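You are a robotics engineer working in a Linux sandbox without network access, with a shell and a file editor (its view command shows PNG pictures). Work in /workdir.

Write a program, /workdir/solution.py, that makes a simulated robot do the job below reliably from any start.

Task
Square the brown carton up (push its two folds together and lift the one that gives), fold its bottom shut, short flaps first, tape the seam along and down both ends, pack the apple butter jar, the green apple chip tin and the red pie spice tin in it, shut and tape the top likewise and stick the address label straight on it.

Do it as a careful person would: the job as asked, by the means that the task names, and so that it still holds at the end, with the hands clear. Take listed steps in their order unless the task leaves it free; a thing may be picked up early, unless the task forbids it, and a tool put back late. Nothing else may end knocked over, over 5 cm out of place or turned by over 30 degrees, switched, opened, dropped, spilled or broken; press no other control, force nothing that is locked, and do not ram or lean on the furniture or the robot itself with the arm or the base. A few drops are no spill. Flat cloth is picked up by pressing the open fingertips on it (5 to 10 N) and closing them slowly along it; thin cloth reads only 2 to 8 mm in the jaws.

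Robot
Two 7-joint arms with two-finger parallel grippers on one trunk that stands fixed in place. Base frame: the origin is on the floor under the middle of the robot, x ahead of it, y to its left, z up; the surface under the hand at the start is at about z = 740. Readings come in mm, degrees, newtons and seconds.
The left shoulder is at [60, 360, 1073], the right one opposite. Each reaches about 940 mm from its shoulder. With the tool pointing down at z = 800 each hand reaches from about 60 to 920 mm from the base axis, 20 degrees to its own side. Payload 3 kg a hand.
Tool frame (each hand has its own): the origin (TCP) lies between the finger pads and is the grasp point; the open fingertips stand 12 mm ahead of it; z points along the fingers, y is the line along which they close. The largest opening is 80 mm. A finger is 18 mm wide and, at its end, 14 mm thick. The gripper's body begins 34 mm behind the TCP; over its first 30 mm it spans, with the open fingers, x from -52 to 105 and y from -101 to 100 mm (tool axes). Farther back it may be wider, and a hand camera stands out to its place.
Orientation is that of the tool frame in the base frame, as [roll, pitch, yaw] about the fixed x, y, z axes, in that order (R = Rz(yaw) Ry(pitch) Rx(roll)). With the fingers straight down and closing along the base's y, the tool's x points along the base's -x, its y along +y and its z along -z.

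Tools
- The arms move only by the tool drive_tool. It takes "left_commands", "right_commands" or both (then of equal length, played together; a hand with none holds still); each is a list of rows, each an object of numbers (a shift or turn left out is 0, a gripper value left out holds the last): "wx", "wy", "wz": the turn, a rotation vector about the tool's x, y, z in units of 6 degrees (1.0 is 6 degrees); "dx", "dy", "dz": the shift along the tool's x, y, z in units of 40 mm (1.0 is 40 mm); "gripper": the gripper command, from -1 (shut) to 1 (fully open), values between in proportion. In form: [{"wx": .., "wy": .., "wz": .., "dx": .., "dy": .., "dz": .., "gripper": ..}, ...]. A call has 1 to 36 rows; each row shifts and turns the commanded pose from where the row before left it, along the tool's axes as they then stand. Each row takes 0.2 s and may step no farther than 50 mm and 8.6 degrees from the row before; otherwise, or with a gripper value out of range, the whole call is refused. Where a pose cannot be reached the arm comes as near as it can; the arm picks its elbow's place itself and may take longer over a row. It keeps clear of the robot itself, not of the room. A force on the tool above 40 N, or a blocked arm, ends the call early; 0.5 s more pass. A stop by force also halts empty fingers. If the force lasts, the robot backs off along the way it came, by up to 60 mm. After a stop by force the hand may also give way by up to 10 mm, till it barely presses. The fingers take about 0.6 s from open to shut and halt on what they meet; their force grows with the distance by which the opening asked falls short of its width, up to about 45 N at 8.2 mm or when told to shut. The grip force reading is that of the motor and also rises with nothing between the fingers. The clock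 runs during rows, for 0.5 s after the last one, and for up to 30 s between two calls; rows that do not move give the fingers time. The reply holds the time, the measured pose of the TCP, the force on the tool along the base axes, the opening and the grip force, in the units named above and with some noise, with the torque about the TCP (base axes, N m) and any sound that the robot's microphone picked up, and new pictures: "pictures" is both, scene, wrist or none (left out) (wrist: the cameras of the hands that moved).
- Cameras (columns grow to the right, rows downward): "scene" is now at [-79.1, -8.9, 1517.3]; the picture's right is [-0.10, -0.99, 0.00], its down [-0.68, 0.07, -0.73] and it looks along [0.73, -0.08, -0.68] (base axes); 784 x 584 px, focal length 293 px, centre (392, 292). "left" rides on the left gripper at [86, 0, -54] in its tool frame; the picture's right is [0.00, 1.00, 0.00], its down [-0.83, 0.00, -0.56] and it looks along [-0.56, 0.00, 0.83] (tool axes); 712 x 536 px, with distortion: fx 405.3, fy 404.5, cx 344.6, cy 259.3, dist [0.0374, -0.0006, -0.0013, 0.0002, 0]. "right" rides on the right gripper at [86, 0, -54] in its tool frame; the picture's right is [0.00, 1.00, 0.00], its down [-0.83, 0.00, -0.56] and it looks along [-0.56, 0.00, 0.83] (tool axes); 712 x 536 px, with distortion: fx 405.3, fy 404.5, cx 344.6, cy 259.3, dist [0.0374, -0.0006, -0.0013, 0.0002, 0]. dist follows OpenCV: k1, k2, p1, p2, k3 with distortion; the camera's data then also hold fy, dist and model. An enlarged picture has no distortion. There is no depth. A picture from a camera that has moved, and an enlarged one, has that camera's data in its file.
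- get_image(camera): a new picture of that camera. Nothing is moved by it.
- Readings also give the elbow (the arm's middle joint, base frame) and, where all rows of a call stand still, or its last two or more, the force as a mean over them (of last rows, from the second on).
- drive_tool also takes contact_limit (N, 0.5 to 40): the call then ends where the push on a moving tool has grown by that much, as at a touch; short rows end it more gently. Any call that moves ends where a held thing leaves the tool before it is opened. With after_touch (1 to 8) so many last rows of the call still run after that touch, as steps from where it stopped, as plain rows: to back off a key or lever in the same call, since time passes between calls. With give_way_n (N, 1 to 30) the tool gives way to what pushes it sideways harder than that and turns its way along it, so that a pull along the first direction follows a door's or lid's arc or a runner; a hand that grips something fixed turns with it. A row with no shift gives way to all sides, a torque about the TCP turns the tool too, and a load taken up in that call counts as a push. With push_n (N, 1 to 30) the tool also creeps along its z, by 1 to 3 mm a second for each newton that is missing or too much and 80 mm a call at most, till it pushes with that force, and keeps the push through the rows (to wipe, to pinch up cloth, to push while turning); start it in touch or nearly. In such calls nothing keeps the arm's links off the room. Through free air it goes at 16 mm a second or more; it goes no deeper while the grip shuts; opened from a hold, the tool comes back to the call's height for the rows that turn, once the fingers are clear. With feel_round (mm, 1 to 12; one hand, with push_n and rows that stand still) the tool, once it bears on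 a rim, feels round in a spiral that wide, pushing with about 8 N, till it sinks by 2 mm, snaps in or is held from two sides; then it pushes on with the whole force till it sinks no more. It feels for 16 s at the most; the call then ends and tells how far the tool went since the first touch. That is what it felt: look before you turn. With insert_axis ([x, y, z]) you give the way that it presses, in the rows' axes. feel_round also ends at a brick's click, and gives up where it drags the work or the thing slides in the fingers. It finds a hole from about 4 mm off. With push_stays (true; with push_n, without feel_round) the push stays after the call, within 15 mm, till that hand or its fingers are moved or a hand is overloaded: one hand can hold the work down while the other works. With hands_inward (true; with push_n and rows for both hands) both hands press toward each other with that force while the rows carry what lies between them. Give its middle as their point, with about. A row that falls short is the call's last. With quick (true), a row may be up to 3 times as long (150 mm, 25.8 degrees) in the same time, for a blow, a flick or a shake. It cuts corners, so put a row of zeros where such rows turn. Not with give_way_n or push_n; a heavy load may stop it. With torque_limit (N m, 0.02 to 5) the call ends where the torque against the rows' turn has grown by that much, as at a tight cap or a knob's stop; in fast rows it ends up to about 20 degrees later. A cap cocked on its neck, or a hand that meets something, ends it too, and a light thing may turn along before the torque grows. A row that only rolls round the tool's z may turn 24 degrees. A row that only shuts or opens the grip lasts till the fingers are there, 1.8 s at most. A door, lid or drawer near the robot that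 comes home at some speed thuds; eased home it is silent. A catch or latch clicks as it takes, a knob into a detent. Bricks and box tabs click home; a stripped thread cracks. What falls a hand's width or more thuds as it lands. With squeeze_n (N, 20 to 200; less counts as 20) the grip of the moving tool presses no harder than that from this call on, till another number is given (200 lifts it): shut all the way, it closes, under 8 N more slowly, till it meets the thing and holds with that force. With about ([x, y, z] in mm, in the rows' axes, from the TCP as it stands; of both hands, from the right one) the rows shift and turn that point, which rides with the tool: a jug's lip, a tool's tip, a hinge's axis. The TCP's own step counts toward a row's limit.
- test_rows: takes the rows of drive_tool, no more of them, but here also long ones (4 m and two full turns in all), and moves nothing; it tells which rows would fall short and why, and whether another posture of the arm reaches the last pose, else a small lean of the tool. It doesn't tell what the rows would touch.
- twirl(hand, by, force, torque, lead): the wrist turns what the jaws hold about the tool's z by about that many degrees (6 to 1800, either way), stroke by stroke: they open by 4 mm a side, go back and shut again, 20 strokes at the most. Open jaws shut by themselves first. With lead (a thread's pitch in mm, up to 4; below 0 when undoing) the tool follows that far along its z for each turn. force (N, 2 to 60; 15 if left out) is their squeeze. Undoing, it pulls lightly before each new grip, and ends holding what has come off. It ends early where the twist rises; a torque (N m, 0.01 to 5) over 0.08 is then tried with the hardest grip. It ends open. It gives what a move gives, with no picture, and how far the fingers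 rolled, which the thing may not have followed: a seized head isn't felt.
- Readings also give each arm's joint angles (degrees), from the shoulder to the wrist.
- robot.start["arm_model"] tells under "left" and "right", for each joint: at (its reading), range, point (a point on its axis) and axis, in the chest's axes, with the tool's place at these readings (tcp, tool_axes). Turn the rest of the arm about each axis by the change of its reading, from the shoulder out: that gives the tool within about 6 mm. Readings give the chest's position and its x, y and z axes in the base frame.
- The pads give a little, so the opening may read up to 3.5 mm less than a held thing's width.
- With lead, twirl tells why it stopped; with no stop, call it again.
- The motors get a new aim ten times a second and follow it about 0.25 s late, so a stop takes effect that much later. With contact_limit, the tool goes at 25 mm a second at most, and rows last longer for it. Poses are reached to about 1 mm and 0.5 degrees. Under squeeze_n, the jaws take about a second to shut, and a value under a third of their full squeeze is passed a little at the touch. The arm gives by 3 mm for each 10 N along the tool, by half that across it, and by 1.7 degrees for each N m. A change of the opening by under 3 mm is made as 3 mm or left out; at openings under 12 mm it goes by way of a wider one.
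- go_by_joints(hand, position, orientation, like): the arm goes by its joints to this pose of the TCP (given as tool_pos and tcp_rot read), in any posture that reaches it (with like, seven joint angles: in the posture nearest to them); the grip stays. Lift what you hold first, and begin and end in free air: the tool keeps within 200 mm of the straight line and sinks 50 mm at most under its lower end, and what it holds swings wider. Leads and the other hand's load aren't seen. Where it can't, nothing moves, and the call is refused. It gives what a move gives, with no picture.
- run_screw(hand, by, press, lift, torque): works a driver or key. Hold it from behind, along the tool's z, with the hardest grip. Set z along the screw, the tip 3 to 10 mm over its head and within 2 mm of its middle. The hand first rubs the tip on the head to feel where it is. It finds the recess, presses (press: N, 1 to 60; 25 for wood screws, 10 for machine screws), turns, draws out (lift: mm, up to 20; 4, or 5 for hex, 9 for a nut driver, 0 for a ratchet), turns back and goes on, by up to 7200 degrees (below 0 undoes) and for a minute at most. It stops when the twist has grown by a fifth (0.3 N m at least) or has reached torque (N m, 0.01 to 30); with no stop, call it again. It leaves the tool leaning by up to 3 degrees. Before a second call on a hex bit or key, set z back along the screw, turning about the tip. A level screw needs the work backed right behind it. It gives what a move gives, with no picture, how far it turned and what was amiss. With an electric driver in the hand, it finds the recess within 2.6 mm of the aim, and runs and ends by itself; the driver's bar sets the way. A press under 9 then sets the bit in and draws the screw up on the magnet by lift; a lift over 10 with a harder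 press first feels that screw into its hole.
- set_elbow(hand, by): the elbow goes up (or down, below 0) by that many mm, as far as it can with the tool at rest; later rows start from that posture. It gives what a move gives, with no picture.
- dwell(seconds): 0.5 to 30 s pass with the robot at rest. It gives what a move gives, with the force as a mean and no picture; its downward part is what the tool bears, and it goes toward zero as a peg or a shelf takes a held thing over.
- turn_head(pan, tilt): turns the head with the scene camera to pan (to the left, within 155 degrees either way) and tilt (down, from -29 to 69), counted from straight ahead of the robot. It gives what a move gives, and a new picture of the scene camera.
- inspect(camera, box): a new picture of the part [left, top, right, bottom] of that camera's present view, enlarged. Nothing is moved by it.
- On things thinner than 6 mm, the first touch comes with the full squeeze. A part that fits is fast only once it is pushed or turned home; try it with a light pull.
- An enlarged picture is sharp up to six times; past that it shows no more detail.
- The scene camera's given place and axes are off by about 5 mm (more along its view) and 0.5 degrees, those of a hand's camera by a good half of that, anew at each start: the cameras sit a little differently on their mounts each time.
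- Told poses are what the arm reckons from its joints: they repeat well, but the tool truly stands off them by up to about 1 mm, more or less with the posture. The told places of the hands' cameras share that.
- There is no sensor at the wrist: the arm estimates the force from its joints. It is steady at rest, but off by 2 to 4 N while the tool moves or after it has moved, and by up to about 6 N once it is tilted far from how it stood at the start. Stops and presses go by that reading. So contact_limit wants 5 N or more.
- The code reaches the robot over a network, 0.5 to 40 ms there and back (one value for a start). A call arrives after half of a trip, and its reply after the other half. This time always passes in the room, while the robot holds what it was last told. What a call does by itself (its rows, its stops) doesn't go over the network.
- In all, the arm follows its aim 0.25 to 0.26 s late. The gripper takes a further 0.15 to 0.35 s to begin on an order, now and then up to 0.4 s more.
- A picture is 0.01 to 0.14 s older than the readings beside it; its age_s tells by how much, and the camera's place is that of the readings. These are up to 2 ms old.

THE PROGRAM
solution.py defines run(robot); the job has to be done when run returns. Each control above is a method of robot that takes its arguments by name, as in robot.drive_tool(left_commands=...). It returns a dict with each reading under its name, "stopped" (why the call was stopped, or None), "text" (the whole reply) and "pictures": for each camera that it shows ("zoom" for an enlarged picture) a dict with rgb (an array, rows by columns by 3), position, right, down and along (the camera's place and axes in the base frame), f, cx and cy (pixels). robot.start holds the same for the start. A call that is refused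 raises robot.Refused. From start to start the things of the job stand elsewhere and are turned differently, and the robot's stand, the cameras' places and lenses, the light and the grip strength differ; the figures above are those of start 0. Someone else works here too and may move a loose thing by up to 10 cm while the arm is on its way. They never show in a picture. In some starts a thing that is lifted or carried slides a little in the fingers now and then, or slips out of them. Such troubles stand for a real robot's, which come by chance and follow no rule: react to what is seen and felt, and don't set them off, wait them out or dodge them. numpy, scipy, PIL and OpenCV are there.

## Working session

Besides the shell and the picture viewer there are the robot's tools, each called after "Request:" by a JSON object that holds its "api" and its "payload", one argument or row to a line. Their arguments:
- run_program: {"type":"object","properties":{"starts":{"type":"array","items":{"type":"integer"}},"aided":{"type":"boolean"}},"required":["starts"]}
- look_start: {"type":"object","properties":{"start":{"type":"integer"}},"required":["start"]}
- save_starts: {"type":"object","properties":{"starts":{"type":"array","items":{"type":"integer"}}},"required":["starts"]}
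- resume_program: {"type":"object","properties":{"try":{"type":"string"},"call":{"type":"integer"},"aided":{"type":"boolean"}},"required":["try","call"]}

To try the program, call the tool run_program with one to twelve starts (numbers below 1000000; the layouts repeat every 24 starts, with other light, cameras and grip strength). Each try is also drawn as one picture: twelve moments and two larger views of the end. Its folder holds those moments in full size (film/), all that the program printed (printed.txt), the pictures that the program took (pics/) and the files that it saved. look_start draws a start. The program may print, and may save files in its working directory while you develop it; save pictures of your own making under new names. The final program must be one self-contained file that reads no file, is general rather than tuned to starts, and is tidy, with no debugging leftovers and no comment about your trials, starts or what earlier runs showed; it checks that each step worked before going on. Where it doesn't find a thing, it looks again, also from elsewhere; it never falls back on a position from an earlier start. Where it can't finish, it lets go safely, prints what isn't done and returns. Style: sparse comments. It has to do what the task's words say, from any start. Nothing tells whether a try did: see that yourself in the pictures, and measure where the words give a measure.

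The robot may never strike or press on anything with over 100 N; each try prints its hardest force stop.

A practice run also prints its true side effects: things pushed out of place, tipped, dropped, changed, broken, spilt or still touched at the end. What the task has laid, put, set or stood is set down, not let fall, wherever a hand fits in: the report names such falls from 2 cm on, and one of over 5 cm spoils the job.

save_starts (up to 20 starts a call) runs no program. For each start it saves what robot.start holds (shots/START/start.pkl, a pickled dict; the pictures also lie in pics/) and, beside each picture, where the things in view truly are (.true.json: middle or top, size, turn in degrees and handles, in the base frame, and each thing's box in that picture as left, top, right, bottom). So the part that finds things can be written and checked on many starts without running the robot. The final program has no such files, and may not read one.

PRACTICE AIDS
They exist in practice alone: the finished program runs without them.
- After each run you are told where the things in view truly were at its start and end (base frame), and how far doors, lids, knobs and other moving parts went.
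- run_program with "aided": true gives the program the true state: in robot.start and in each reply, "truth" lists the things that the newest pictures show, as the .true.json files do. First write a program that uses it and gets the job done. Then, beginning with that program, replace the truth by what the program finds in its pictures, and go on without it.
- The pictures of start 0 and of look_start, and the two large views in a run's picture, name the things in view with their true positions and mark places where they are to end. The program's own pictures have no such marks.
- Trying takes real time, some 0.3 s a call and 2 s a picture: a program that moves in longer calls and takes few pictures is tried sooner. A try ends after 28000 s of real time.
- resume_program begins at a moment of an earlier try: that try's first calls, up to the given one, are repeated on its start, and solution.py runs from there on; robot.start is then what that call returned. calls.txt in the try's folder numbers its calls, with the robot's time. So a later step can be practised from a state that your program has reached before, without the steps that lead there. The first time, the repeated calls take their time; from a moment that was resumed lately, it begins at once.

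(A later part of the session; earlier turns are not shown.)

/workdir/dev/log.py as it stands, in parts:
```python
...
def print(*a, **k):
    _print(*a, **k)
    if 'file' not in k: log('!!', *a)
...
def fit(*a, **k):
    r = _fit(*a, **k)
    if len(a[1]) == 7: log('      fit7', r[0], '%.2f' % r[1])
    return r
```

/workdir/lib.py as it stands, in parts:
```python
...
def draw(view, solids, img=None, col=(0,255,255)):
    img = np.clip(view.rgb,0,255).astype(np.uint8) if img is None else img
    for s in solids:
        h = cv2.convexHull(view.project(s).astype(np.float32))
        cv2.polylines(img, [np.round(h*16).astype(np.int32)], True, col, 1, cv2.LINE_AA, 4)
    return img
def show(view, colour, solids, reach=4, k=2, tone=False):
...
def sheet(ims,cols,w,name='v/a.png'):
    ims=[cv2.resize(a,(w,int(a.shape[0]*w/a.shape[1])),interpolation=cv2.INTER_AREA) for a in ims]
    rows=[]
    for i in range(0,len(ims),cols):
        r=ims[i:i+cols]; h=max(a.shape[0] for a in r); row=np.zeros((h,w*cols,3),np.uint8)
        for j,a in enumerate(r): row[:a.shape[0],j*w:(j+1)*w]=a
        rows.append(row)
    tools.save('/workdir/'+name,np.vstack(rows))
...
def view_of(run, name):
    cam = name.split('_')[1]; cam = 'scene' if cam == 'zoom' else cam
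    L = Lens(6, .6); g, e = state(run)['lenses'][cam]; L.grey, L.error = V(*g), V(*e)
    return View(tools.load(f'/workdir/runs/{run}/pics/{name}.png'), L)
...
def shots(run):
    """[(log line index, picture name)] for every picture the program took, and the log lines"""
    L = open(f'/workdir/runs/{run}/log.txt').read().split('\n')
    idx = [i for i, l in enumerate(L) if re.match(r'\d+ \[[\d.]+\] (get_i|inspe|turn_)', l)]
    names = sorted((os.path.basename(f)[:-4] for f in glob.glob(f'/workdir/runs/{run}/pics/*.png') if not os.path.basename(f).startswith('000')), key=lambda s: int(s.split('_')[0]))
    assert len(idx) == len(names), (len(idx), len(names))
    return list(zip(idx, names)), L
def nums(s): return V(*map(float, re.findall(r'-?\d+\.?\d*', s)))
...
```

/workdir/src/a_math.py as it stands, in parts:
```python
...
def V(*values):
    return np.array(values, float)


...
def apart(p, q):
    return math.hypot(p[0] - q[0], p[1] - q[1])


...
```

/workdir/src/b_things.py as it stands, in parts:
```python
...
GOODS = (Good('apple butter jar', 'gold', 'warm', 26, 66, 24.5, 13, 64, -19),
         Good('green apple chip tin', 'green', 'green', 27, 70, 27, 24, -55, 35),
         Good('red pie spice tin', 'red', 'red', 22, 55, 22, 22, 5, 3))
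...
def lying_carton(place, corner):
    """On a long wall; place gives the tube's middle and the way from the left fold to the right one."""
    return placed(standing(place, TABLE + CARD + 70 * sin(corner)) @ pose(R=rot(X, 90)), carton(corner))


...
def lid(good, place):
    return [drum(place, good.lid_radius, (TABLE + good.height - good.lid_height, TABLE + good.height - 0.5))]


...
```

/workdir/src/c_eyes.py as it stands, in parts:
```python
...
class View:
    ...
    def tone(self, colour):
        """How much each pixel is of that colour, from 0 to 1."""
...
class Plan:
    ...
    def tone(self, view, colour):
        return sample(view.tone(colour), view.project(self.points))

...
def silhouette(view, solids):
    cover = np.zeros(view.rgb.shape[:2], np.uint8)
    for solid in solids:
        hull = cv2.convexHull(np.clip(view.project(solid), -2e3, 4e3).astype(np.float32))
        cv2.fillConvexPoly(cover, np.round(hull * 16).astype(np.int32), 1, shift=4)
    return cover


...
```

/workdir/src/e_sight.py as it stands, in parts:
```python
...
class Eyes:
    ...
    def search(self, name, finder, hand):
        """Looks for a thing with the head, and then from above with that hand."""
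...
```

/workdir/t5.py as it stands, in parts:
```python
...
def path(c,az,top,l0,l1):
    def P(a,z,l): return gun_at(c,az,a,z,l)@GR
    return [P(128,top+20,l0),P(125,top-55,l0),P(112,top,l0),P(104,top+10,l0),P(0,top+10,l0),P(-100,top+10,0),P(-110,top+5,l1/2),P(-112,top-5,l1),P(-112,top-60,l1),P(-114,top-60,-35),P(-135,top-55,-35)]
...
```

```bash
cd /workdir; cat src/a_math.py src/b_things.py src/c_eyes.py src/e_sight.py lib.py
```

```text
"""Squares up a flat carton, tapes its bottom, packs it, tapes its top and labels it.

Lengths are in mm, angles in degrees, forces in N, all in the robot's base frame.
"""
import contextlib
import itertools
import math
from collections import namedtuple
from functools import partial

import cv2
import numpy as np
from scipy.spatial.transform import Rotation

X, Y, Z = np.eye(3)
HANDS = ('left', 'right')
TABLE = 740.0


class Trouble(Exception):
    """A step that did not work."""


# ---------------------------------------------------------------- geometry

def V(*values):
    return np.array(values, float)


def sin(degrees):
    return math.sin(math.radians(degrees))


def cos(degrees):
    return math.cos(math.radians(degrees))


def wrap(degrees, period=360):
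    return (degrees + period / 2) % period - period / 2


def unit(v):
    return v / np.linalg.norm(v, axis=-1, keepdims=True)


def heading(azimuth):
    return V(cos(azimuth), sin(azimuth), 0)


def azimuth_of(v):
    return math.degrees(math.atan2(v[1], v[0]))


def level(p, z=TABLE):
    return V(p[0], p[1], z)


def apart(p, q):
    return math.hypot(p[0] - q[0], p[1] - q[1])


def rot(axis, degrees):
    return Rotation.from_rotvec(unit(axis) * math.radians(degrees)).as_matrix()


def pose(p=(0, 0, 0), R=np.eye(3)):
    T = np.eye(4)
    T[:3, :3], T[:3, 3] = R, p
    return T


def inverse(T):
    return pose(-T[:3, :3].T @ T[:3, 3], T[:3, :3].T)


def carry(T, points):
    return np.asarray(points, float) @ T[:3, :3].T + T[:3, 3]


def shifted(T, d):
    return pose(T[:3, 3] + d, T[:3, :3])


def turned(T, point, axis, degrees):
    R = rot(axis, degrees)
    return pose(point + R @ (T[:3, 3] - point), R @ T[:3, :3])


def aim(z, x):
    """Tool axes with the fingers along z and the camera's side as near to x as can be."""
    z = unit(z)
    x = unit(x - (x @ z) * z)
    return np.column_stack([x, np.cross(z, x), z])


def down(azimuth):
    return aim(-Z, heading(azimuth))


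def gap(A, B):
    turn = Rotation.from_matrix(A[:3, :3].T @ B[:3, :3]).magnitude()
    return np.linalg.norm(A[:3, 3] - B[:3, 3]), math.degrees(turn)


def between(A, B, t):
    w = Rotation.from_matrix(A[:3, :3].T @ B[:3, :3]).as_rotvec()
    return pose(A[:3, 3] + t * (B[:3, 3] - A[:3, 3]), A[:3, :3] @ Rotation.from_rotvec(w * t).as_matrix())


def standing(place, z=TABLE):
    """The frame of a thing at place = (x, y, azimuth)."""
    return pose(level(place, z), rot(Z, place[2]))


def block(xs, ys, zs):
    return np.array([(x, y, z) for x in xs for y in ys for z in zs], float)


def drum(centre, radius, zs):
    return np.array([level(centre, z) + radius * heading(a) for z in zs for a in range(0, 360, 12)])


# ---------------------------------------------------------------- the things

HALF_LENGTH, HALF_WIDTH, CARD = 101.7, 71.7, 3.4
LONG_HINGE, SHORT_HINGE, FLAP = 51.0, 47.3, 70.3
FAR, LEFT, NEAR, RIGHT = range(4)
OPEN, SPREAD, SPRUNG, SHUT = V(0, 0, 0, 0), V(0, -48, 0, -48), V(85, 41, 85, 41), V(90, 90, 90, 90)
LABEL_Z = TABLE + 75

# along: its place on the carton's length; tilt: how the hand leans to keep off the short flaps
Good = namedtuple('Good', 'name colour body_colour radius height lid_radius lid_height along tilt')
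GOODS = (Good('apple butter jar', 'gold', 'warm', 26, 66, 24.5, 13, 64, -19),
         Good('green apple chip tin', 'green', 'green', 27, 70, 27, 24, -55, 35),
         Good('red pie spice tin', 'red', 'red', 22, 55, 22, 22, 5, 3))
OPEN_CARTON = namedtuple('Obstacle', 'radius height')(140, 175)


def carton(corner=90, plus=OPEN, minus=OPEN):
    """Walls and flaps as slabs about the carton's middle: x along the long walls, z through the tube.

    corner is the angle between the walls. plus and minus give how far the flaps at either end of z
    are folded in, for the walls at +x, +y, -x and -y.
    """
    slant = 70 * heading(corner)
    corners = [100 * X - slant, 100 * X + slant, -100 * X + slant, -100 * X - slant]
    slabs = []
    for i in range(4):
        a, b = corners[i], corners[(i + 1) % 4]
        along, half = unit(b - a), np.linalg.norm(b - a) / 2
        out = np.cross(along, Z)
        middle = (a + b) / 2 + out * CARD / 2
        hinge = LONG_HINGE if i % 2 else SHORT_HINGE
        skin = (-CARD / 2, CARD / 2)
        slabs.append(middle + block((-half, half), skin, (-hinge, hinge)) @ np.array([along, out, Z]))
        for up, folded in ((Z, plus[i]), (-Z, minus[i])):
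            axes = np.array([along, cos(folded) * out + sin(folded) * up, cos(folded) * up - sin(folded) * out])
            slabs.append(middle + hinge * up + block((3 - half, half - 3), skin, (0, FLAP)) @ axes)
    return slabs


def placed(T, solids):
    return [carry(T, solid) for solid in solids]


def lying_carton(place, corner):
    """On a long wall; place gives the tube's middle and the way from the left fold to the right one."""
    return placed(standing(place, TABLE + CARD + 70 * sin(corner)) @ pose(R=rot(X, 90)), carton(corner))


def flat_carton(place):
    return lying_carton(place, 2)


def standing_carton(place, flaps, corner, bottom_up):
    """Bottom up, it stands on its open top flaps; else on its shut bottom."""
    z = TABLE + LONG_HINGE + (FLAP if bottom_up else CARD / 2)
    return placed(standing(place, z), carton(corner, flaps, OPEN if bottom_up else SHUT))


def carton_on_end(place, flaps):
    """Standing on a short wall, its shut bottom ahead."""
    return placed(standing(place, TABLE + HALF_LENGTH + CARD / 2) @ pose(R=rot(Y, 90)), carton(90, SHUT, flaps))


def lid(good, place):
    return [drum(place, good.lid_radius, (TABLE + good.height - good.lid_height, TABLE + good.height - 0.5))]


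def fallen_frame(good, place):
    """place gives the middle of a good that lies on its side, and the way from its lid to its foot."""
    return standing(place, TABLE + good.radius) @ pose(good.height / 2 * X, rot(Y, -90))


def fallen_good(good, place):
    """Its parts on either side of the paper band."""
    top = drum((0, 0), good.lid_radius, (0.6 * good.height, good.height - 0.5))
    return placed(fallen_frame(good, place), [top, drum((0, 0), good.radius, (1, 13))])


def gun_frame(place):
    """x runs from the handle to the roller, y to the side of the roll."""
    return standing(place, TABLE + 29)


def gun_red_parts(place):
    handle = np.vstack([block((-150.5, -18.5), (-24.6, -12.2), (-14, 10)), block((-146.5, -22.5), (-28.6, -8.2), (-14, 10)),
                        block((-146.5, -22.5), (-24.6, -12.2), (-18, 14))])
    return placed(gun_frame(place), [handle, drum((37.1, 9), 37.6, (24,))])


def label_sheet(place):
    return placed(standing(place, LABEL_Z), [block((-57, 57), (-38, 38), (0,))])


def feeder_outline(label):
    return carry(standing(label), block((-34, 86), (-59, 59), (0,)))


# ---------------------------------------------------------------- pictures

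class Lens:
    """What is learnt about a camera: the table's colour in it and the error of its told place."""

    def __init__(self, mm, degrees):
        self.grey = V(150, 150, 150)
        self.error = np.zeros(6)
        self.doubt = V(mm, mm, mm, degrees, degrees, degrees)


class View:
    def __init__(self, picture, lens):
        self.lens, self.f, self.centre = lens, picture['f'], V(picture['cx'], picture['cy'])
        rgb = np.ascontiguousarray(picture['rgb'], np.uint8)
        if picture.get('dist') is not None:
            def matrix(fy):
                return np.array([[self.f, 0, picture['cx']], [0, fy, picture['cy']], [0, 0, 1]], float)
            rgb = cv2.undistort(rgb, matrix(picture['fy']), V(*picture['dist']), None, matrix(self.f))
        self.rgb = cv2.GaussianBlur(rgb.astype(np.float32), (0, 0), 0.7)
        self.size = V(rgb.shape[1], rgb.shape[0])
        axes = np.column_stack([picture['right'], picture['down'], picture['along']])
        self.told = pose(picture['position'], Rotation.from_matrix(axes).as_matrix())

    def frame(self):
        error = self.lens.error
        return self.told @ pose(error[:3], Rotation.from_rotvec(error[3:], degrees=True).as_matrix())

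    def project(self, points):
        p = carry(inverse(self.frame()), points)
        return self.centre + self.f * p[..., :2] / np.maximum(p[..., 2:], 1)

    def shows(self, uv, border=0):
        return ((uv >= border) & (uv <= self.size - 1 - border)).all(-1)

    def pixels_per_mm(self, point):
        return self.f / np.linalg.norm(point - self.told[:3, 3])

    def tone(self, colour):
        """How much each pixel is of that colour, from 0 to 1."""
        r, g, b = np.moveaxis(self.rgb / self.lens.grey.astype(np.float32), -1, 0)
        total = r + g + b + 0.4

        def ramp(value, low, high):
            return np.clip((value - low) / (high - low), 0, 1)

        warm = (r - b) / total
        if colour == 'warm':
            return ramp(warm, 0.06, 0.14)
        if colour == 'card':
            return ramp(warm, 0.04, 0.15) * ramp((g - b) / total, 0.01, 0.05)
        if colour == 'gold':
            return ramp((np.minimum(r, g) - b) / total, 0.13, 0.21) * ramp(g / (r + 0.01), 0.66, 0.74)
        if colour == 'green':
            return ramp((g - np.maximum(r, b)) / total, 0.03, 0.15)
        if colour == 'red':
            return ramp((r - 1.6 * np.maximum(g, b)) / total, 0.03, 0.2)
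        if colour == 'white':
            return ramp(np.minimum(r, np.minimum(g, b)), 0.3, 1.8)
        if colour == 'paper':
            return ramp(warm, 0.02, 0.04) * ramp(warm, 0.13, 0.11) * ramp(g, 0.85, 1.0)
        if colour == 'dim':
            return ramp(g, 0.8, 0.72) * ramp(warm, 0.13, 0.1)
        if colour == 'dark':
            return ramp(g, 0.6, 0.5) * ramp(warm, 0.015, -0.015)
        return ramp(abs(warm), 0.06, 0.04) * ramp(g, 0.72, 0.8)

    def learn_grey(self, points):
        """Takes the commonest colour at these points for the table's."""
        uv = self.project(points)
        colours = sample(self.rgb, uv[self.shows(uv, 4)][None])[0] + 1
        casts = colours / colours.sum(1, keepdims=True)
        plain = np.linalg.norm(casts - 1 / 3, axis=1) < 0.07
        near = np.linalg.norm(casts - np.median(casts[plain], axis=0), axis=1) < 0.015
        self.lens.grey = np.median(colours[near], axis=0)


def sample(image, uv):
    uv = uv.astype(np.float32)
    return cv2.remap(image, uv[..., 0], uv[..., 1], cv2.INTER_LINEAR, borderValue=0)


class Plan:
    """A level grid of points, for seeing a picture from straight above."""

    def __init__(self, xs, ys, z, cell=2):
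        self.xs, self.ys, self.cell = np.arange(*xs, cell), np.arange(*ys, cell), cell
        self.points = block(self.xs, self.ys, (z,)).reshape(len(self.xs), len(self.ys), 3)

    def tone(self, view, colour):
        return sample(view.tone(colour), view.project(self.points))

    def blobs(self, mask, least, opening=6, closing=0):
        """The points of each patch of at least that area, largest first."""
        mask = mask.astype(np.uint8)
        for operation, mm in ((cv2.MORPH_CLOSE, closing), (cv2.MORPH_OPEN, opening)):
            mask = cv2.morphologyEx(mask, operation, np.ones((int(mm / self.cell) | 1,) * 2, np.uint8))
        _, labels, stats, _ = cv2.connectedComponentsWithStats(mask, connectivity=4)
        areas = stats[1:, cv2.CC_STAT_AREA] * self.cell ** 2
        return [self.points[labels == i + 1][:, :2] for i in np.argsort(-areas) if areas[i] >= least]


def rectangle(points):
    """Middle, azimuth of the long side, length and width of the least rectangle round the points."""
    middle, (a, b), azimuth = cv2.minAreaRect(points.astype(np.float32))
    return V(*middle), azimuth + (90 if b > a else 0), max(a, b), min(a, b)


def silhouette(view, solids):
    cover = np.zeros(view.rgb.shape[:2], np.uint8)
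    for solid in solids:
        hull = cv2.convexHull(np.clip(view.project(solid), -2e3, 4e3).astype(np.float32))
        cv2.fillConvexPoly(cover, np.round(hull * 16).astype(np.int32), 1, shift=4)
    return cover


class Outline:
    """Points on the outline of convex solids, each matched to the picture's nearest falling edge."""

    def __init__(self, view, tone, solids, reach):
        self.view, corners = view, np.vstack(solids)
        self.scale = view.pixels_per_mm(corners.mean(0))
        uv = view.project(corners)
        spacing = max(3, np.ptp(uv, axis=0).sum() / 150)
        rows, first = [], 0
        for solid in solids:
            hull = first + cv2.convexHull(uv[first:first + len(solid)].astype(np.float32), returnPoints=False)[:, 0]
            for i, j in zip(hull, np.roll(hull, -1)):
                n = min(200, int(np.linalg.norm(uv[j] - uv[i]) / spacing + 0.7))
                rows += [(i, j, (k + 0.5) / n) for k in range(n)]
            first += len(solid)
        rows = np.array(rows).reshape(-1, 3)
        self.i, self.j, self.t = rows[:, 0].astype(int), rows[:, 1].astype(int), rows[:, 2:]
        self.normal = unit(uv[self.j] - uv[self.i])[:, ::-1] * V(1, -1)
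        here = self.points(corners)
        beyond = here[:, None] + V(2, 2 + 4 * self.scale)[:, None] * self.normal[:, None]
        keep = view.shows(here, 8) & ~sample(silhouette(view, solids), beyond).any(1)
        self.count = max(keep.sum(), 1)
        offsets = np.arange(-reach * self.scale - 2, reach * self.scale + 2.1, 0.5)
        profile = sample(tone, here[:, None] + offsets[:, None] * self.normal[:, None])
        fall, offsets = np.maximum(profile[:, :-6] - profile[:, 6:], 0), offsets[3:-3]
        peak = (fall * (1 - 0.4 * abs(offsets) / offsets[-1])).argmax(1)
        strength = fall[np.arange(len(fall)), peak]
        weight = np.maximum(fall - strength[:, None] / 2, 0) * (abs(offsets - offsets[peak, None]) < 3.1) + 1e-9
        self.edge = here + ((weight @ offsets) / weight.sum(1))[:, None] * self.normal
        self.keep = keep & (strength > 0.25 * np.ptp(np.percentile(profile, (5, 95))) + 0.04) & view.shows(self.edge, 6)

    def points(self, corners):
        return self.view.project(corners[self.i] * (1 - self.t) + corners[self.j] * self.t)

    def misfit(self, corners):
        return ((self.points(corners) - self.edge) * self.normal).sum(1)[self.keep] / self.scale


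def fit(shape, start, views, colour, reaches=(14, 6, 3, 2), lenses=(), doubt=30):
    """Fits the parameters of shape, and the errors of the given lenses, to its outline in the views.

    Returns the parameters and the share of the outline that matches, in the worst view.
    """
    n, tones = len(start), [view.tone(colour) for view in views]
    prior = np.concatenate([start, np.zeros(6 * len(lenses))])
    doubts = np.concatenate([np.broadcast_to(doubt, n)] + [lens.doubt for lens in lenses])
    p = np.concatenate([start] + [lens.error for lens in lenses])

    def corners(q):
        for k, lens in enumerate(lenses):
            lens.error = q[n + 6 * k:n + 6 * k + 6]
        return np.vstack(shape(q[:n]))

    def misfit(q):
        points = corners(q)
        return np.concatenate([outline.misfit(points) for outline in outlines])

    for reach in reaches:
        outlines = [Outline(view, tone, shape(p[:n]), reach) for view, tone in zip(views, tones)]
        r = misfit(p)
        J = np.column_stack([(misfit(p + 0.05 * axis) - r) / 0.05 for axis in np.eye(len(p))])
        step = np.zeros(len(p))
        for width in np.geomspace(reach, reach / 4, 5):
            weighted = J.T * (0.4 / (1 + ((r + J @ step) / width) ** 2))
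            step = np.linalg.solve(weighted @ J + np.diag(doubts ** -2.0), -weighted @ r - (p - prior) / doubts ** 2)
        p = p + step
        points = corners(p)
    return p[:n], min((abs(o.misfit(points)) < 1.2 + 0.7 / o.scale).sum() / o.count for o in outlines)


def best_fit(shape, starts, view, colour, least, **options):
    fits = [fit(shape, start, [view], colour, **options) for start in starts]
    place, share = max(fits, key=lambda f: f[1], default=(None, 0))
    return place if share >= least else None


def share_of(view, colour, points):
    return float(sample(view.tone(colour), view.project(points)[None]).mean())


# ---------------------------------------------------------------- finding things

Table = namedtuple('Table', 'front left leaflet')


def find_table(view):
    view.learn_grey(Plan((560, 800), (-560, 480), TABLE, 8).points.reshape(-1, 3))
    plan = Plan((200, 1150), (-700, 900), TABLE, 4)
    bare, dim = plan.tone(view, 'table') > 0.5, plan.tone(view, 'dim') > 0.5
    ahead = abs(plan.ys) < 300
    under = (dim[:, ahead].sum(1) > 4 * bare[:, ahead].sum(1)) & (dim[:, ahead].mean(1) > 0.35) & (plan.xs < 640)
    front = plan.xs[under].max(initial=plan.xs[0]) + 8
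    strip = bare[(plan.xs > front + 10) & (plan.xs < front + 100)].mean(0) > 0.3
    off = np.convolve(strip, np.ones(20), 'full')[19:] == 0
    left = plan.ys[np.argmax(off & (plan.ys > 350))] - 4
    behind = (plan.points[..., 0] > front + 250) & (plan.points[..., 0] < front + 620) & (abs(plan.points[..., 1]) < 450)
    sheets = plan.blobs((plan.tone(view, 'paper') > 0.5) & behind, 8000, 20, 12)
    leaflet = cv2.convexHull(sheets[0].astype(np.float32))[:, 0] if sheets else None
    return Table(front, left, leaflet)


def table_plan(table, z):
    return Plan((table.front - 70, table.front + 600), (table.left - 1320, table.left + 10), z)


def find_flat_carton(view, table):
    """The slots between the upper layer's flaps lie nearer to the left fold, which tells the ends apart."""
    def slots(place):
        across = [*range(-110, -60, 3), *range(60, 110, 3)]
        points = carry(standing(place, TABLE + 12), block(range(-44, -15), across, (0,))).reshape(29, -1, 3)
        shades = sample(view.rgb[..., 0], view.project(points)).mean(1)
        return 1 - shades.min() / (np.median(shades) + 1)

    plan = table_plan(table, TABLE + 9)
    card = (plan.tone(view, 'card') > 0.5) & (plan.points[..., 0] > table.front - 15)
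    for blob in plan.blobs(card, 45000, 30, 10)[:2]:
        middle, azimuth, _, _ = rectangle(blob)
        starts = [V(*middle, wrap(azimuth + turn)) for turn in (0, 90, 180, 270)]
        fits = [fit(flat_carton, start, [view], 'card', (25, 14, 6, 3, 2)) for start in starts]
        place, share = max(fits, key=lambda f: min(f[1], 0.5) + slots(f[0]))
        if share > 0.4 and slots(place) > 0.15:
            return place
    return None


def find_good(view, table, good, gun):
    """Its place (x, y) if it stands, or (x, y, azimuth) if it has fallen over."""
    def patches(z, least, opening):
        plan = table_plan(table, TABLE + z)
        middles = [blob.mean(0) for blob in plan.blobs(plan.tone(view, good.colour) > 0.5, least, opening)]
        return [p for p in middles if apart(p, gun) > 170][:5]

    def band(T, z, colour):
        facing = azimuth_of(carry(inverse(T), view.told[:3, 3]))
        return share_of(view, colour, carry(T, [good.radius * heading(facing + a) + z * Z for a in range(-40, 41, 10)]))

    def banded(place):
        T, depth = fallen_frame(good, place), good.lid_height - 4.5
        lid_first = band(T, good.height - depth, good.colour) > band(T, depth, good.colour) + 0.3
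        return lid_first and band(T, 8, good.body_colour) > band(T, 24, good.body_colour) + 0.2

    upright = best_fit(partial(lid, good), patches(good.height - 8, 900, 14), view, good.colour, 0.6)
    if upright is not None and band(pose(level(upright)), 8, good.body_colour) > 0.3:
        return upright
    starts = [V(*p + 20 * heading(a)[:2], a) for p in patches(good.radius + 10, 200, 6)[:3] for a in range(0, 360, 30)]
    fits = [fit(partial(fallen_good, good), start, [view], good.body_colour, (20, 12, 6, 3, 2)) for start in starts]
    place, share = max((f for f in fits if banded(f[0])), key=lambda f: f[1], default=(None, 0))
    return place if share > (0.5 if upright is None else 0.7) else upright


def find_gun(view, table):
    plan = table_plan(table, TABLE + 50)
    blobs = plan.blobs(plan.tone(view, 'red') > 0.5, 1500, 8)[:6]
    starts = []
    for hub in blobs:
        for handle in blobs:
            way = hub.mean(0) - handle.mean(0)
            if 100 < np.linalg.norm(way) < 165 and rectangle(handle)[2] > 100:
                azimuth = azimuth_of(way) + wrap(rectangle(handle)[1] - azimuth_of(way), 180)
                starts.append(V(*(hub.mean(0) - (rot(Z, azimuth) @ V(37, 9, 0))[:2]), azimuth))
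    return best_fit(gun_red_parts, starts, view, 'red', 0.6)


def find_label(view, table):
    """The label's middle and the azimuth from its free end to the end that lies on the feeder."""
    plan = table_plan(table, LABEL_Z)
    dark, white = plan.tone(view, 'dark') > 0.5, plan.tone(view, 'white')
    for feeder in plan.blobs(dark & (plan.points[..., 0] > table.front + 5), 3000, 8, 6)[:4]:
        hull = cv2.convexHull(feeder.astype(np.float32))
        if cv2.contourArea(hull) > 35000:
            continue
        near = np.linalg.norm(plan.points[..., :2] - hull[:, 0].mean(0), axis=-1) < 130
        for sheet in plan.blobs(near & (white > 0.85 * np.percentile(white[near], 95)), 4000, 10, 14)[:1]:
            middle, azimuth, _, _ = rectangle(sheet)
            place = best_fit(label_sheet, [V(*middle, azimuth)], view, 'white', 0.6, reaches=(5, 3, 2))
            if place is not None:
                ends = [share_of(view, 'dark', carry(standing(place, LABEL_Z), block((x,), range(-45, 46, 5), (0,))))
                        + share_of(view, 'dark', carry(standing(place, LABEL_Z), block((x * 0.8,), (-48, 48), (0,))))
                        for x in (-66, 66)]
                return V(*place[:2], wrap(place[2] + (0 if ends[1] > ends[0] else 180)))
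    return None


# ---------------------------------------------------------------- looking

def camera_over(point, height, back, azimuth=180):
    """A hand pose whose camera is that far above the table and looks at the point from that azimuth."""
    return pose(level(point, TABLE + height - 54) + (back - 86) * heading(azimuth), down(azimuth))


class Eyes:
    def __init__(self, arms):
        self.arms = arms
        self.lenses = {'scene': Lens(6, 0.6), 'left': Lens(3, 0.35), 'right': Lens(3, 0.35)}
        self.wide = self.table = None

    def look(self, camera):
        return View(self.arms.robot.get_image(camera=camera)['pictures'][camera], self.lenses[camera])

    def zoom(self, points):
        """An enlarged picture from the head that takes in these points."""
        uv = self.wide.project(points)
        size = self.wide.size
        half = size * np.clip((np.ptp(uv, axis=0) / size).max(), 1 / 6, 1) / 2
        middle = np.clip((uv.min(0) + uv.max(0)) / 2, half, size - half)
        reply = self.arms.robot.inspect(camera='scene', box=[*(middle - half).tolist(), *(middle + half).tolist()])
        return View(reply['pictures']['zoom'], self.lenses['scene'])

    def zoom_at(self, point, radius, height=0):
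        return self.zoom(level(point) + block((-radius, radius), (-radius, radius), (0, height)))

    def zoom_across(self, right, left):
        return self.zoom(block((self.table.front - 20, self.table.front + 560), (right, left), (TABLE,)))

    def look_over(self, hand, point, height, back, azimuth=180):
        self.arms.go(hand, camera_over(point, height, back, azimuth), jaws=80, wait=2)
        return self.look(hand)

    def survey(self):
        """Finds the table and the flat carton, and uses the carton to true up all three cameras."""
        for pan, tilt in ((0, 45), (0, 52), (8, 40)):
            reply = self.arms.call('turn_head', pan=pan, tilt=tilt)
            self.wide = View(reply['pictures']['scene'], self.lenses['scene'])
            self.table = find_table(self.wide)
            place = find_flat_carton(self.wide, self.table)
            if place is not None:
                break
        else:
            raise Trouble('the flat carton is not to be seen')
        views = [self.zoom_at(place, 210)]
        around = Plan((self.table.front + 10, place[0] + 200), (place[1] - 350, place[1] + 350), TABLE, 8).points
        for hand, side in (('left', 105), ('right', 255)):
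            views += [self.look_over(hand, place, 360, 200, azimuth) for azimuth in (180, side)]
            views[-2].learn_grey(around.reshape(-1, 3))
            self.arms.home(hand)
        lenses = list(self.lenses.values())
        place, share = fit(flat_carton, place, views, 'card', (28, 14, 6, 3, 2, 2), lenses)
        if share < 0.7:
            for lens in lenses:
                lens.error = np.zeros(6)
            raise Trouble('the cameras do not agree on where the carton lies')
        self.table = find_table(self.wide)
        return place

    def search(self, name, finder, hand):
        """Looks for a thing with the head, and then from above with that hand."""
        table, side = self.table, 1 if hand == 'left' else -1
        self.arms.home()
        halves = [(-150, table.left), (table.left - 1300, 0)][::side]
        for half in halves:
            place = finder(self.zoom_across(*half), table)
            if place is not None:
                return place
        for y in (500, 250, 0):
            place = finder(self.look_over(hand, (min(table.front + 230, 760), side * y), 380, 230), table)
            if place is not None:
                self.arms.home(hand)
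                return place
        raise Trouble(f'the {name} is not to be seen')
import glob, json, os, sys, time, pickle
for f in sorted(glob.glob('/workdir/src/[a-y]_*.py')): exec(compile(open(f).read(), f, 'exec'))
import tools
np.set_printoptions(precision=1, suppress=True, linewidth=200)
def draw(view, solids, img=None, col=(0,255,255)):
    img = np.clip(view.rgb,0,255).astype(np.uint8) if img is None else img
    for s in solids:
        h = cv2.convexHull(view.project(s).astype(np.float32))
        cv2.polylines(img, [np.round(h*16).astype(np.int32)], True, col, 1, cv2.LINE_AA, 4)
    return img
def show(view, colour, solids, reach=4, k=2, tone=False):
    t=view.tone(colour); o=Outline(view,t,solids,reach); uv=o.points(np.vstack(solids))
    img=(np.dstack([t]*3)*200 if tone else np.clip(view.rgb,0,255)).astype(np.uint8)
    img=cv2.resize(img,None,fx=k,fy=k,interpolation=cv2.INTER_LINEAR)
    for a,b,keep in zip(uv,o.edge,o.keep):
        if keep:
            cv2.circle(img,tuple(((a+.5)*k).astype(int)),1,(0,255,255),-1); cv2.circle(img,tuple(((b+.5)*k).astype(int)),1,(255,0,0),-1)
    lo=np.maximum(uv.min(0)-25,0).astype(int)*k; hi=(uv.max(0)+25).astype(int)*k
    return img[lo[1]:hi[1],lo[0]:hi[0]]
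def sheet(ims,cols,w,name='v/a.png'):
    ims=[cv2.resize(a,(w,int(a.shape[0]*w/a.shape[1])),interpolation=cv2.INTER_AREA) for a in ims]
    rows=[]
    for i in range(0,len(ims),cols):
        r=ims[i:i+cols]; h=max(a.shape[0] for a in r); row=np.zeros((h,w*cols,3),np.uint8)
        for j,a in enumerate(r): row[:a.shape[0],j*w:(j+1)*w]=a
        rows.append(row)
    tools.save('/workdir/'+name,np.vstack(rows))
def true_things(i):
    T={}
    for f in glob.glob(f'/workdir/shots/{i%24}/pics/*.true.json'):
        for t in json.load(open(f))['things']: T[t['name']]=t
    return T
def true_flat(i):
    T=true_things(i)
    if 'brown carton' in T: c=T['brown carton']; return V(*(V(*c['centre'])+70*heading(c['yaw']))[:2],c['yaw'])
    c=T['brown carton inside']; y=c['yaw']; p=V(*c.get('centre',c.get('top')))+45*heading(y+90)+70*heading(y); return V(p[0],p[1],y)
def pics(d,kind): return [tools.load(f) for f in sorted(glob.glob(f'/workdir/{d}/pics/*_{kind}.png')) if not os.path.basename(f).startswith('000')]
def state(run, stage='look'): return json.load(open(glob.glob(f'/workdir/runs/{run}/state_{stage}.json')[0]))
def view_of(run, name):
    cam = name.split('_')[1]; cam = 'scene' if cam == 'zoom' else cam
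    L = Lens(6, .6); g, e = state(run)['lenses'][cam]; L.grey, L.error = V(*g), V(*e)
    return View(tools.load(f'/workdir/runs/{run}/pics/{name}.png'), L)
import re
def shots(run):
    """[(log line index, picture name)] for every picture the program took, and the log lines"""
    L = open(f'/workdir/runs/{run}/log.txt').read().split('\n')
    idx = [i for i, l in enumerate(L) if re.match(r'\d+ \[[\d.]+\] (get_i|inspe|turn_)', l)]
    names = sorted((os.path.basename(f)[:-4] for f in glob.glob(f'/workdir/runs/{run}/pics/*.png') if not os.path.basename(f).startswith('000')), key=lambda s: int(s.split('_')[0]))
    assert len(idx) == len(names), (len(idx), len(names))
    return list(zip(idx, names)), L
def nums(s): return V(*map(float, re.findall(r'-?\d+\.?\d*', s)))
class FakeJob(Job):
    def __init__(self, box, bottom_up): self.box, self.bottom_up = V(*box), bottom_up
```

```bash
cd /workdir; cat > t12.py <<'E'
from lib import *
run='070_start20'
v=view_of(run,'044_left'); g=GOODS[2]
p,s=fit(partial(lid,g),V(902.1,62),[v],'red',(10,5,3)); print(p,s)
sheet([draw(v,lid(g,V(904,62))), (np.dstack([v.tone('red')]*3)*255).astype(np.uint8)],2,700)
E
python3 t12.py
```

```text
[902.4  63.3] 0.31088082901554404
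```

View /workdir/v/a.png

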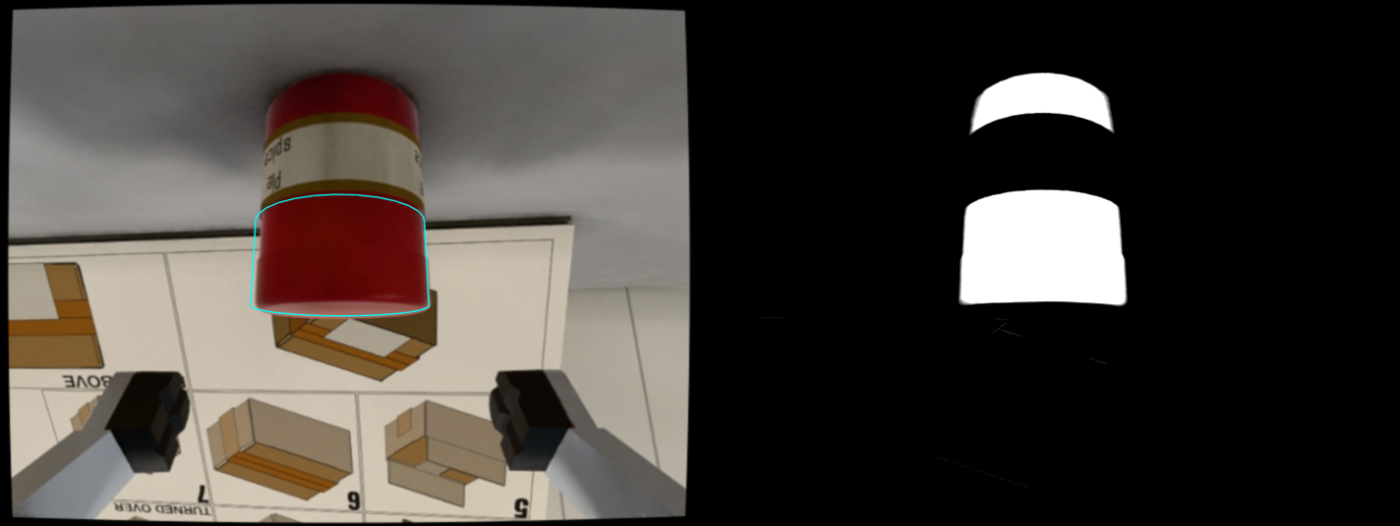

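```bash
cd /workdir; cat > t12.py <<'E'
from lib import *
rows=[]
for d in sorted(glob.glob('runs/070_*')+glob.glob('runs/061_*')):
    run=os.path.basename(d)
    try: S,L=shots(run)
    except Exception as e: print(run,'skip'); continue
    for i,name in S:
        if 'approach' not in L[i] and 'take_good' not in L[i]: continue
        v=view_of(run,name)
        p=nums(re.search(r'\|l p(\S+)',L[i-1]).group(1))
        out=[]
        for g in GOODS:
            place,s=fit(partial(lid,g),p[:2],[v],g.colour,(10,5,3))
            m=silhouette(v,lid(g,place))>0
            out.append((float(v.tone(g.colour)[m].mean()),s,apart(place,p),g.colour))
        f,s,a,c=max(out)
        bad='!!' in L[i+1]
        rows.append((s,f,a,c,run,name,bad))
for r in sorted(rows)[:22]: print('%.2f %.2f %.1f'%r[:3],*r[3:])
print(len(rows))
for r in sorted(rows,key=lambda r:r[1])[:14]: print('%.2f %.2f %.1f'%r[:3],*r[3:])
E
python3 t12.py
```

```text
0.00 0.00 0.0 red 061_start11 308_left True
0.00 0.00 0.0 red 061_start6 043_left True
0.02 0.02 9.0 gold 061_start12 028_left True
0.09 0.02 16.8 red 070_start0 296_left True
0.16 0.44 28.2 green 061_start9 028_left True
0.31 0.83 1.6 red 070_start20 044_left True
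0.34 0.84 1.5 red 070_start20 084_left True
0.35 0.84 1.8 red 070_start20 064_left True
0.35 0.85 0.6 red 070_start20 074_left True
0.35 0.84 0.5 red 070_start20 094_left True
0.37 0.85 2.5 red 070_start20 054_left True
0.59 0.93 2.5 green 070_start21 028_left False
0.60 0.70 1.7 gold 070_start18 297_left False
0.60 0.93 4.6 green 061_start5 028_left False
0.63 0.87 1.6 green 070_start16 028_left False
0.70 0.76 3.1 gold 061_start11 290_left False
0.71 0.91 4.6 green 061_start8 028_left False
0.74 0.91 2.7 red 061_start5 045_left False
0.74 0.74 4.9 gold 070_start17 295_left False
0.75 0.75 5.2 gold 061_start5 337_left False
0.77 0.81 5.9 red 061_start5 371_left False
0.77 0.93 3.3 green 061_start12 349_left False
133
0.00 0.00 0.0 red 061_start11 308_left True
0.00 0.00 0.0 red 061_start6 043_left True
0.09 0.02 16.8 red 070_start0 296_left True
0.02 0.02 9.0 gold 061_start12 028_left True
0.16 0.44 28.2 green 061_start9 028_left True
0.60 0.70 1.7 gold 070_start18 297_left False
0.74 0.74 4.9 gold 070_start17 295_left False
0.75 0.75 5.2 gold 061_start5 337_left False
0.70 0.76 3.1 gold 061_start11 290_left False
0.82 0.78 4.1 gold 070_start19 300_left False
0.79 0.78 2.5 red 061_start13 342_left False
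0.77 0.81 5.9 red 061_start5 371_left False
1.00 0.82 2.5 gold 061_start13 309_left False
0.99 0.82 2.3 gold 061_start4 292_left False
```

```bash
cd /workdir; cat src/g_square.py; grep -n "box \|!!\|==" runs/070_start22/log.txt | cut -c1-160; ls runs/070_start22/pics | tail -30 | grep png
```

```text
# ---------------------------------------------------------------- squaring the carton up

def slide_carton(job):
    """Draws the flat carton, with two fingertips on it, to where both hands get at its folds."""
    def fingers(place, turn):
        return pose(level(place, TABLE + 25), down(180 + turn))

    arms = job.arms
    for _ in range(6):
        job.locate_flat_carton()
        goal = job.site.flat
        turn = np.clip(wrap(goal[2] - job.box[2]), -110, 110)
        if apart(job.box, goal) < 12 and abs(turn) < 5:
            return
        T = fingers(job.box, -turn / 2)
        hand = 'left' if leeway('left', T, shifted(T, 120 * Z)) > 10 else 'right'
        if leeway(hand, fingers(goal, turn / 2)) < 10:
            goal = V(goal[0], 0)
        arms.go(hand, [shifted(T, 120 * Z), shifted(T, 12 * Z)], jaws=80)
        arms.go(hand, shifted(T, -3 * Z), step=4)
        arms.go(hand, [], wait=4, push_n=12)
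        arms.sync(hand)
        T = arms.aimed[hand]
        way = [T] * 3 + [pose(V(T[0, 3], goal[1], T[2, 3]), T[:3, :3]), pose(level(goal, T[2, 3]), down(180 + turn / 2))]
        arms.go(hand, way, step=12, turn=4, push_n=12)
        arms.sync(hand)
        arms.go(hand, shifted(arms.aimed[hand], 120 * Z), wait=2)
        arms.sync(hand)
        job.box = V(*goal[:2], job.box[2] + turn)
    raise Trouble('the flat carton does not follow the fingers')


class Folds:
    """Hand poses at the lying carton: u runs along the wall on the table, from its middle to the right."""
    LEFT_TIP, OPENING = V(-9, 0, TIP), 36

    def __init__(self, arms, place, corner):
        self.arms, self.right = arms, heading(place[2])
        self.ahead = np.cross(Z, self.right)
        self.origin = level(place) - 70 * cos(corner) * self.right

    def left_at(self, u, z, lean=0):
        R = aim(rot(self.ahead, -lean) @ -Z, -self.right)
        return pose(self.origin + u * self.right + z * Z - R @ self.LEFT_TIP, R)

    def right_tip(self, finger):
        return V(0, finger * self.OPENING / 2, TIP)

    def right_at(self, u, z, lean=20, finger=-1):
        R = aim(rot(self.ahead, lean) @ -Z, -self.ahead)
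        return pose(self.origin + u * self.right + z * Z - R @ self.right_tip(finger), R)

    def where(self, hand, tip):
        p = carry(self.arms.pose(hand), tip) - self.origin
        return p @ self.right, p[2]

    def squeeze(self):
        return (self.arms.force('right') - self.arms.force('left')) @ self.right / 2


def open_carton(job, height):
    """Pushes the folds together, the right one at that height, and lifts it; the right hand stays on it."""
    arms = job.arms
    folds = Folds(arms, job.box, 2)

    def beside(inward):
        return folds.left_at(inward - 114, 1.5), folds.right_at(254 - inward, height)

    def tips():
        return folds.where('left', folds.LEFT_TIP)[0], folds.where('right', folds.right_tip(-1))[0]

    def follow(legs, **options):
        """Each leg: the corner's angle, the fingers' preload, the left end's rise and the left hand's lean."""
        lefts = [folds.left_at(left + 140 * (1 - cos(corner)) - 4 * sin(corner) + 200 * (1 - cos(rise)) + preload,
                               1.5 + 200 * sin(rise), lean) for corner, preload, rise, lean in legs]
        rights = [folds.right_at(right - preload, 140 * sin(corner) + 1) for corner, preload, _, _ in legs]
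        arms.move(lefts, rights, **options)

    arms.move(folds.left_at(-114, 130), folds.right_at(254, 130), jaws={'left': 45, 'right': folds.OPENING})
    arms.move(folds.left_at(-114, 35), folds.right_at(254, 40), step=30)
    if arms.move(*beside(0), step=8, wait=2, contact_limit=12):
        raise Trouble('a finger struck the flat carton')
    idle, inward = folds.squeeze(), 12
    while True:
        arms.move(*beside(inward), step=3, wait=2)
        if folds.squeeze() - idle > 29:
            break
        inward += min(8, (32 - folds.squeeze() + idle) * 0.42)
        if inward > 42:
            arms.move(*beside(0), step=5)
            raise Trouble('the folds do not push back')
    left, right = tips()
    give = (inward - 114 - left + right - 254 + inward) / 2
    follow([(6, give, 0, 0), (10, give, 0, 0), (14, give * 0.8, 0, 0), (20, give * 0.45, 0, 0)], step=5, wait=1)
    if right - left - np.ptp(tips()) < 4.2:
        arms.move(*[[near, far] for near, far in zip(beside(14), beside(0))], step=5)
        raise Trouble('the fold does not give')
    follow([(30, 4, 0, 0), (40, 2, 0, 0), (48, 1, 0, 0), (54, 1, 2, 14), (62, 1, 4, 27), (72, 0, 7, 38),
            (80, 0, 7, 40), (88, 0, 7, 40)], step=7, turn=4)
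    T = arms.aimed['right']
    arms.go('right', [T] * 4 + [shifted(T, -15 * folds.right)], step=4, push_n=17, push_stays=True)
    T = arms.aimed['left']
    arms.go('left', [shifted(T, -15 * folds.right), shifted(T, 20 * Z - 45 * folds.right)], step=8)
    arms.go('left', [shifted(T, 130 * Z - 110 * folds.right), HOME['left']])
    return folds


def overbend(job, folds, seconds):
    """Leans the walls well past upright and holds them there, since card springs back."""
    arms, tip = job.arms, folds.right_tip(1)
    arms.go('right', shifted(arms.aimed['right'], -25 * folds.right), step=5, push_n=14)
    foot = folds.where('right', tip)[0] - 140 * cos(104)

    def on_corner(corner, dz, lean=4):
        return folds.right_at(foot + 140 * cos(corner), 140 * sin(corner) + dz, lean, 1)

    arms.go('right', [on_corner(110, 5, 14), on_corner(117, 4, 8), on_corner(125, 4), on_corner(133, 4)], step=7)
    arms.go('right', [], wait=8, push_n=9, push_stays=True)
    arms.call('dwell', seconds=seconds)
    u, z = folds.where('right', tip)
    foot, dz = u - 140 * cos(135), z - 140 * sin(135)
    arms.go('right', [on_corner(corner, dz - 2) for corner in (128, 120, 112, 105, 97, 90)] + [on_corner(90, dz + 12)], step=7)
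    arms.go('right', [on_corner(90, dz + 90), HOME['right']], wait=2)
    arms.sync()
    job.box = V(*(folds.origin + (foot - 100) * folds.right)[:2], job.box[2])


def locate_lying(job):
    (corner,), _ = job.locate_box('opened up', lambda p: lying_carton(p[:3], p[3]), [(90,)], (20,))
    return corner


def square_up(job):
    slide_carton(job)
    overbend(job, open_carton(job, next(job.fold_heights)), 28)
    corner = locate_lying(job)
    if abs(corner - 90) > 8:
        raise Trouble(f'the carton stands at {corner:.0f} degrees, not square')


def hang_by_flap(job, hinge, way):
    """Pinches a level flap whose hinge lies along `way` from the hand, lifts the carton and lets it hang."""
    arms = job.arms
    R = aim(cos(20) * way - sin(20) * Z, np.cross(Z, way))
    T = pose(hinge - 47 * R[:, 2], R)
    arms.swing('left', shifted(T, 130 * Z - 110 * R[:, 2]), wrist_over('left', T)[1])
    arms.go('left', [shifted(T, 50 * Z - 80 * R[:, 2]), shifted(T, -55 * R[:, 2])], jaws=78)
    arms.go('left', T, step=15)
    if not 1 < arms.grip('left', 0, wait=3) < 7:
        raise Trouble('the fingers missed the flap')
    return T


def stand_bottom_up(job):
    arms, work = job.arms, job.site.work
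    corner = locate_lying(job)
    right = heading(job.box[2])
    ahead = np.cross(Z, right)
    T = hang_by_flap(job, level(job.box, TABLE + 145) + 70 * cos(corner) * right - LONG_HINGE * ahead, ahead)
    hanging = pose(level(job.box, TABLE + 290), down(90))
    U = pose(level(work, TABLE + 223) + HALF_WIDTH * heading(work[2] + 90), down(work[2] + 180))
    arms.go('left', [shifted(T, 50 * Z), between(shifted(T, 130 * Z), hanging, 0.5), hanging, shifted(U, 45 * Z)], step=25, turn=6)
    arms.go('left', U, step=8, wait=2)
    arms.grip('left', 30)
    arms.go('left', shifted(U, 60 * Z), step=15)
    job.box = work.copy()
    locate_standing(job, OPEN)
22:== look done, call 18, t=24 box [590.2 112.  -87.7]
83:== room done, call 60, t=91 box [590.2 112.  -87.7]
112:!! Trying again: the carton is not seen opened up
122:!! Trying again: the flat carton is not to be seen
135:!! Trying again: the flat carton is not to be seen
147:!! FAILED square at call 120: Trouble('the flat carton is not to be seen')
161:    self.box = self.eyes.search('flat carton', find_flat_carton, 'left') if place is None else place
115_left.png
117_left.png
119_left.png
124_zoom.png
125_zoom.png
126_zoom.png
128_left.png
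131_left.png
133_left.png
136_zoom.png
137_zoom.png
138_zoom.png
140_left.png
143_left.png
145_left.png
```

```bash
cd /workdir; sed -n 104,112p runs/070_start22/log.txt | cut -c1-200; cat > t12.py <<'E'
from lib import *
run='070_start22'
S,L=shots(run)
ims=[]
for i,name in S:
    if 'locate_box' in L[i]:
        v=view_of(run,name)
        sh=lambda p: lying_carton(p[:3],p[3])
        p,s=fit(sh,V(609,114,-91,90),[v],'card',(30,20,10,5,3,2),doubt=V(30,30,15,20)); print(name,p,s)
        ims+=[show(v,'card',sh(p)),show(v,'card',sh(p),tone=True)]
sheet(ims[:2],2,700)
E
python3 t12.py
```

```text
81 [139.9] drive square_up:1173>overbend:1149 |r p610.5,65.4,897.9 F1.1,0.6,7.1 o35.5 g0 q20,34,17,103,12,34,24 
82 [142.8] drive square_up:1173>overbend:1155 |r p608.9,129.6,861.0 F0.4,1.3,3.1 o35.8 g0 q36,46,7,82,-2,49,42 
83 [144.9] drive square_up:1173>overbend:1156 |r p608.9,130.3,858.1 F-3.2,-0.4,8.7 o36.0 g0 q36,46,6,82,-2,49,43 
84 [173.5] dwell square_up:1173>overbend:1157 |l p450.9,450.3,1049.5 F0.6,1.7,1.2 o45.0 g0 q-80,-49,59,144,43,73,-48 |r p609.6,130.3,858.1 F-1.3,0.1,8.5 o35.9 g0 q36,46,6,82,-2,49,42 
85 [178.0] drive square_up:1173>overbend:1160 |r p608.2,31.5,910.6 F0.1,-0.2,-0.6 o36.1 g0 q29,31,7,100,-0,46,35 
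86 [181.9] drive square_up:1173>overbend:1161 |r p449.3,-450.2,1049.3 F0.7,-0.6,-0.1 o36.1 g0 q2,-25,-15,147,-7,58,-7 
87 [181.9] inspe _logged_box:1920>locate_box:833 left wall=91.6 [609.0, 112.0, 742.0] -91.0 0
88 [181.9] inspe _logged_box:1920>locate_box:833 left wall=91.6 [609.0, 112.0, 742.0] -91.0 0
!! Trying again: the carton is not seen opened up
108_zoom [610.  114.5 -90.4  91. ] 0.6838487972508591
109_zoom [609.8 114.8 -90.3  90.9] 0.6891891891891891
```

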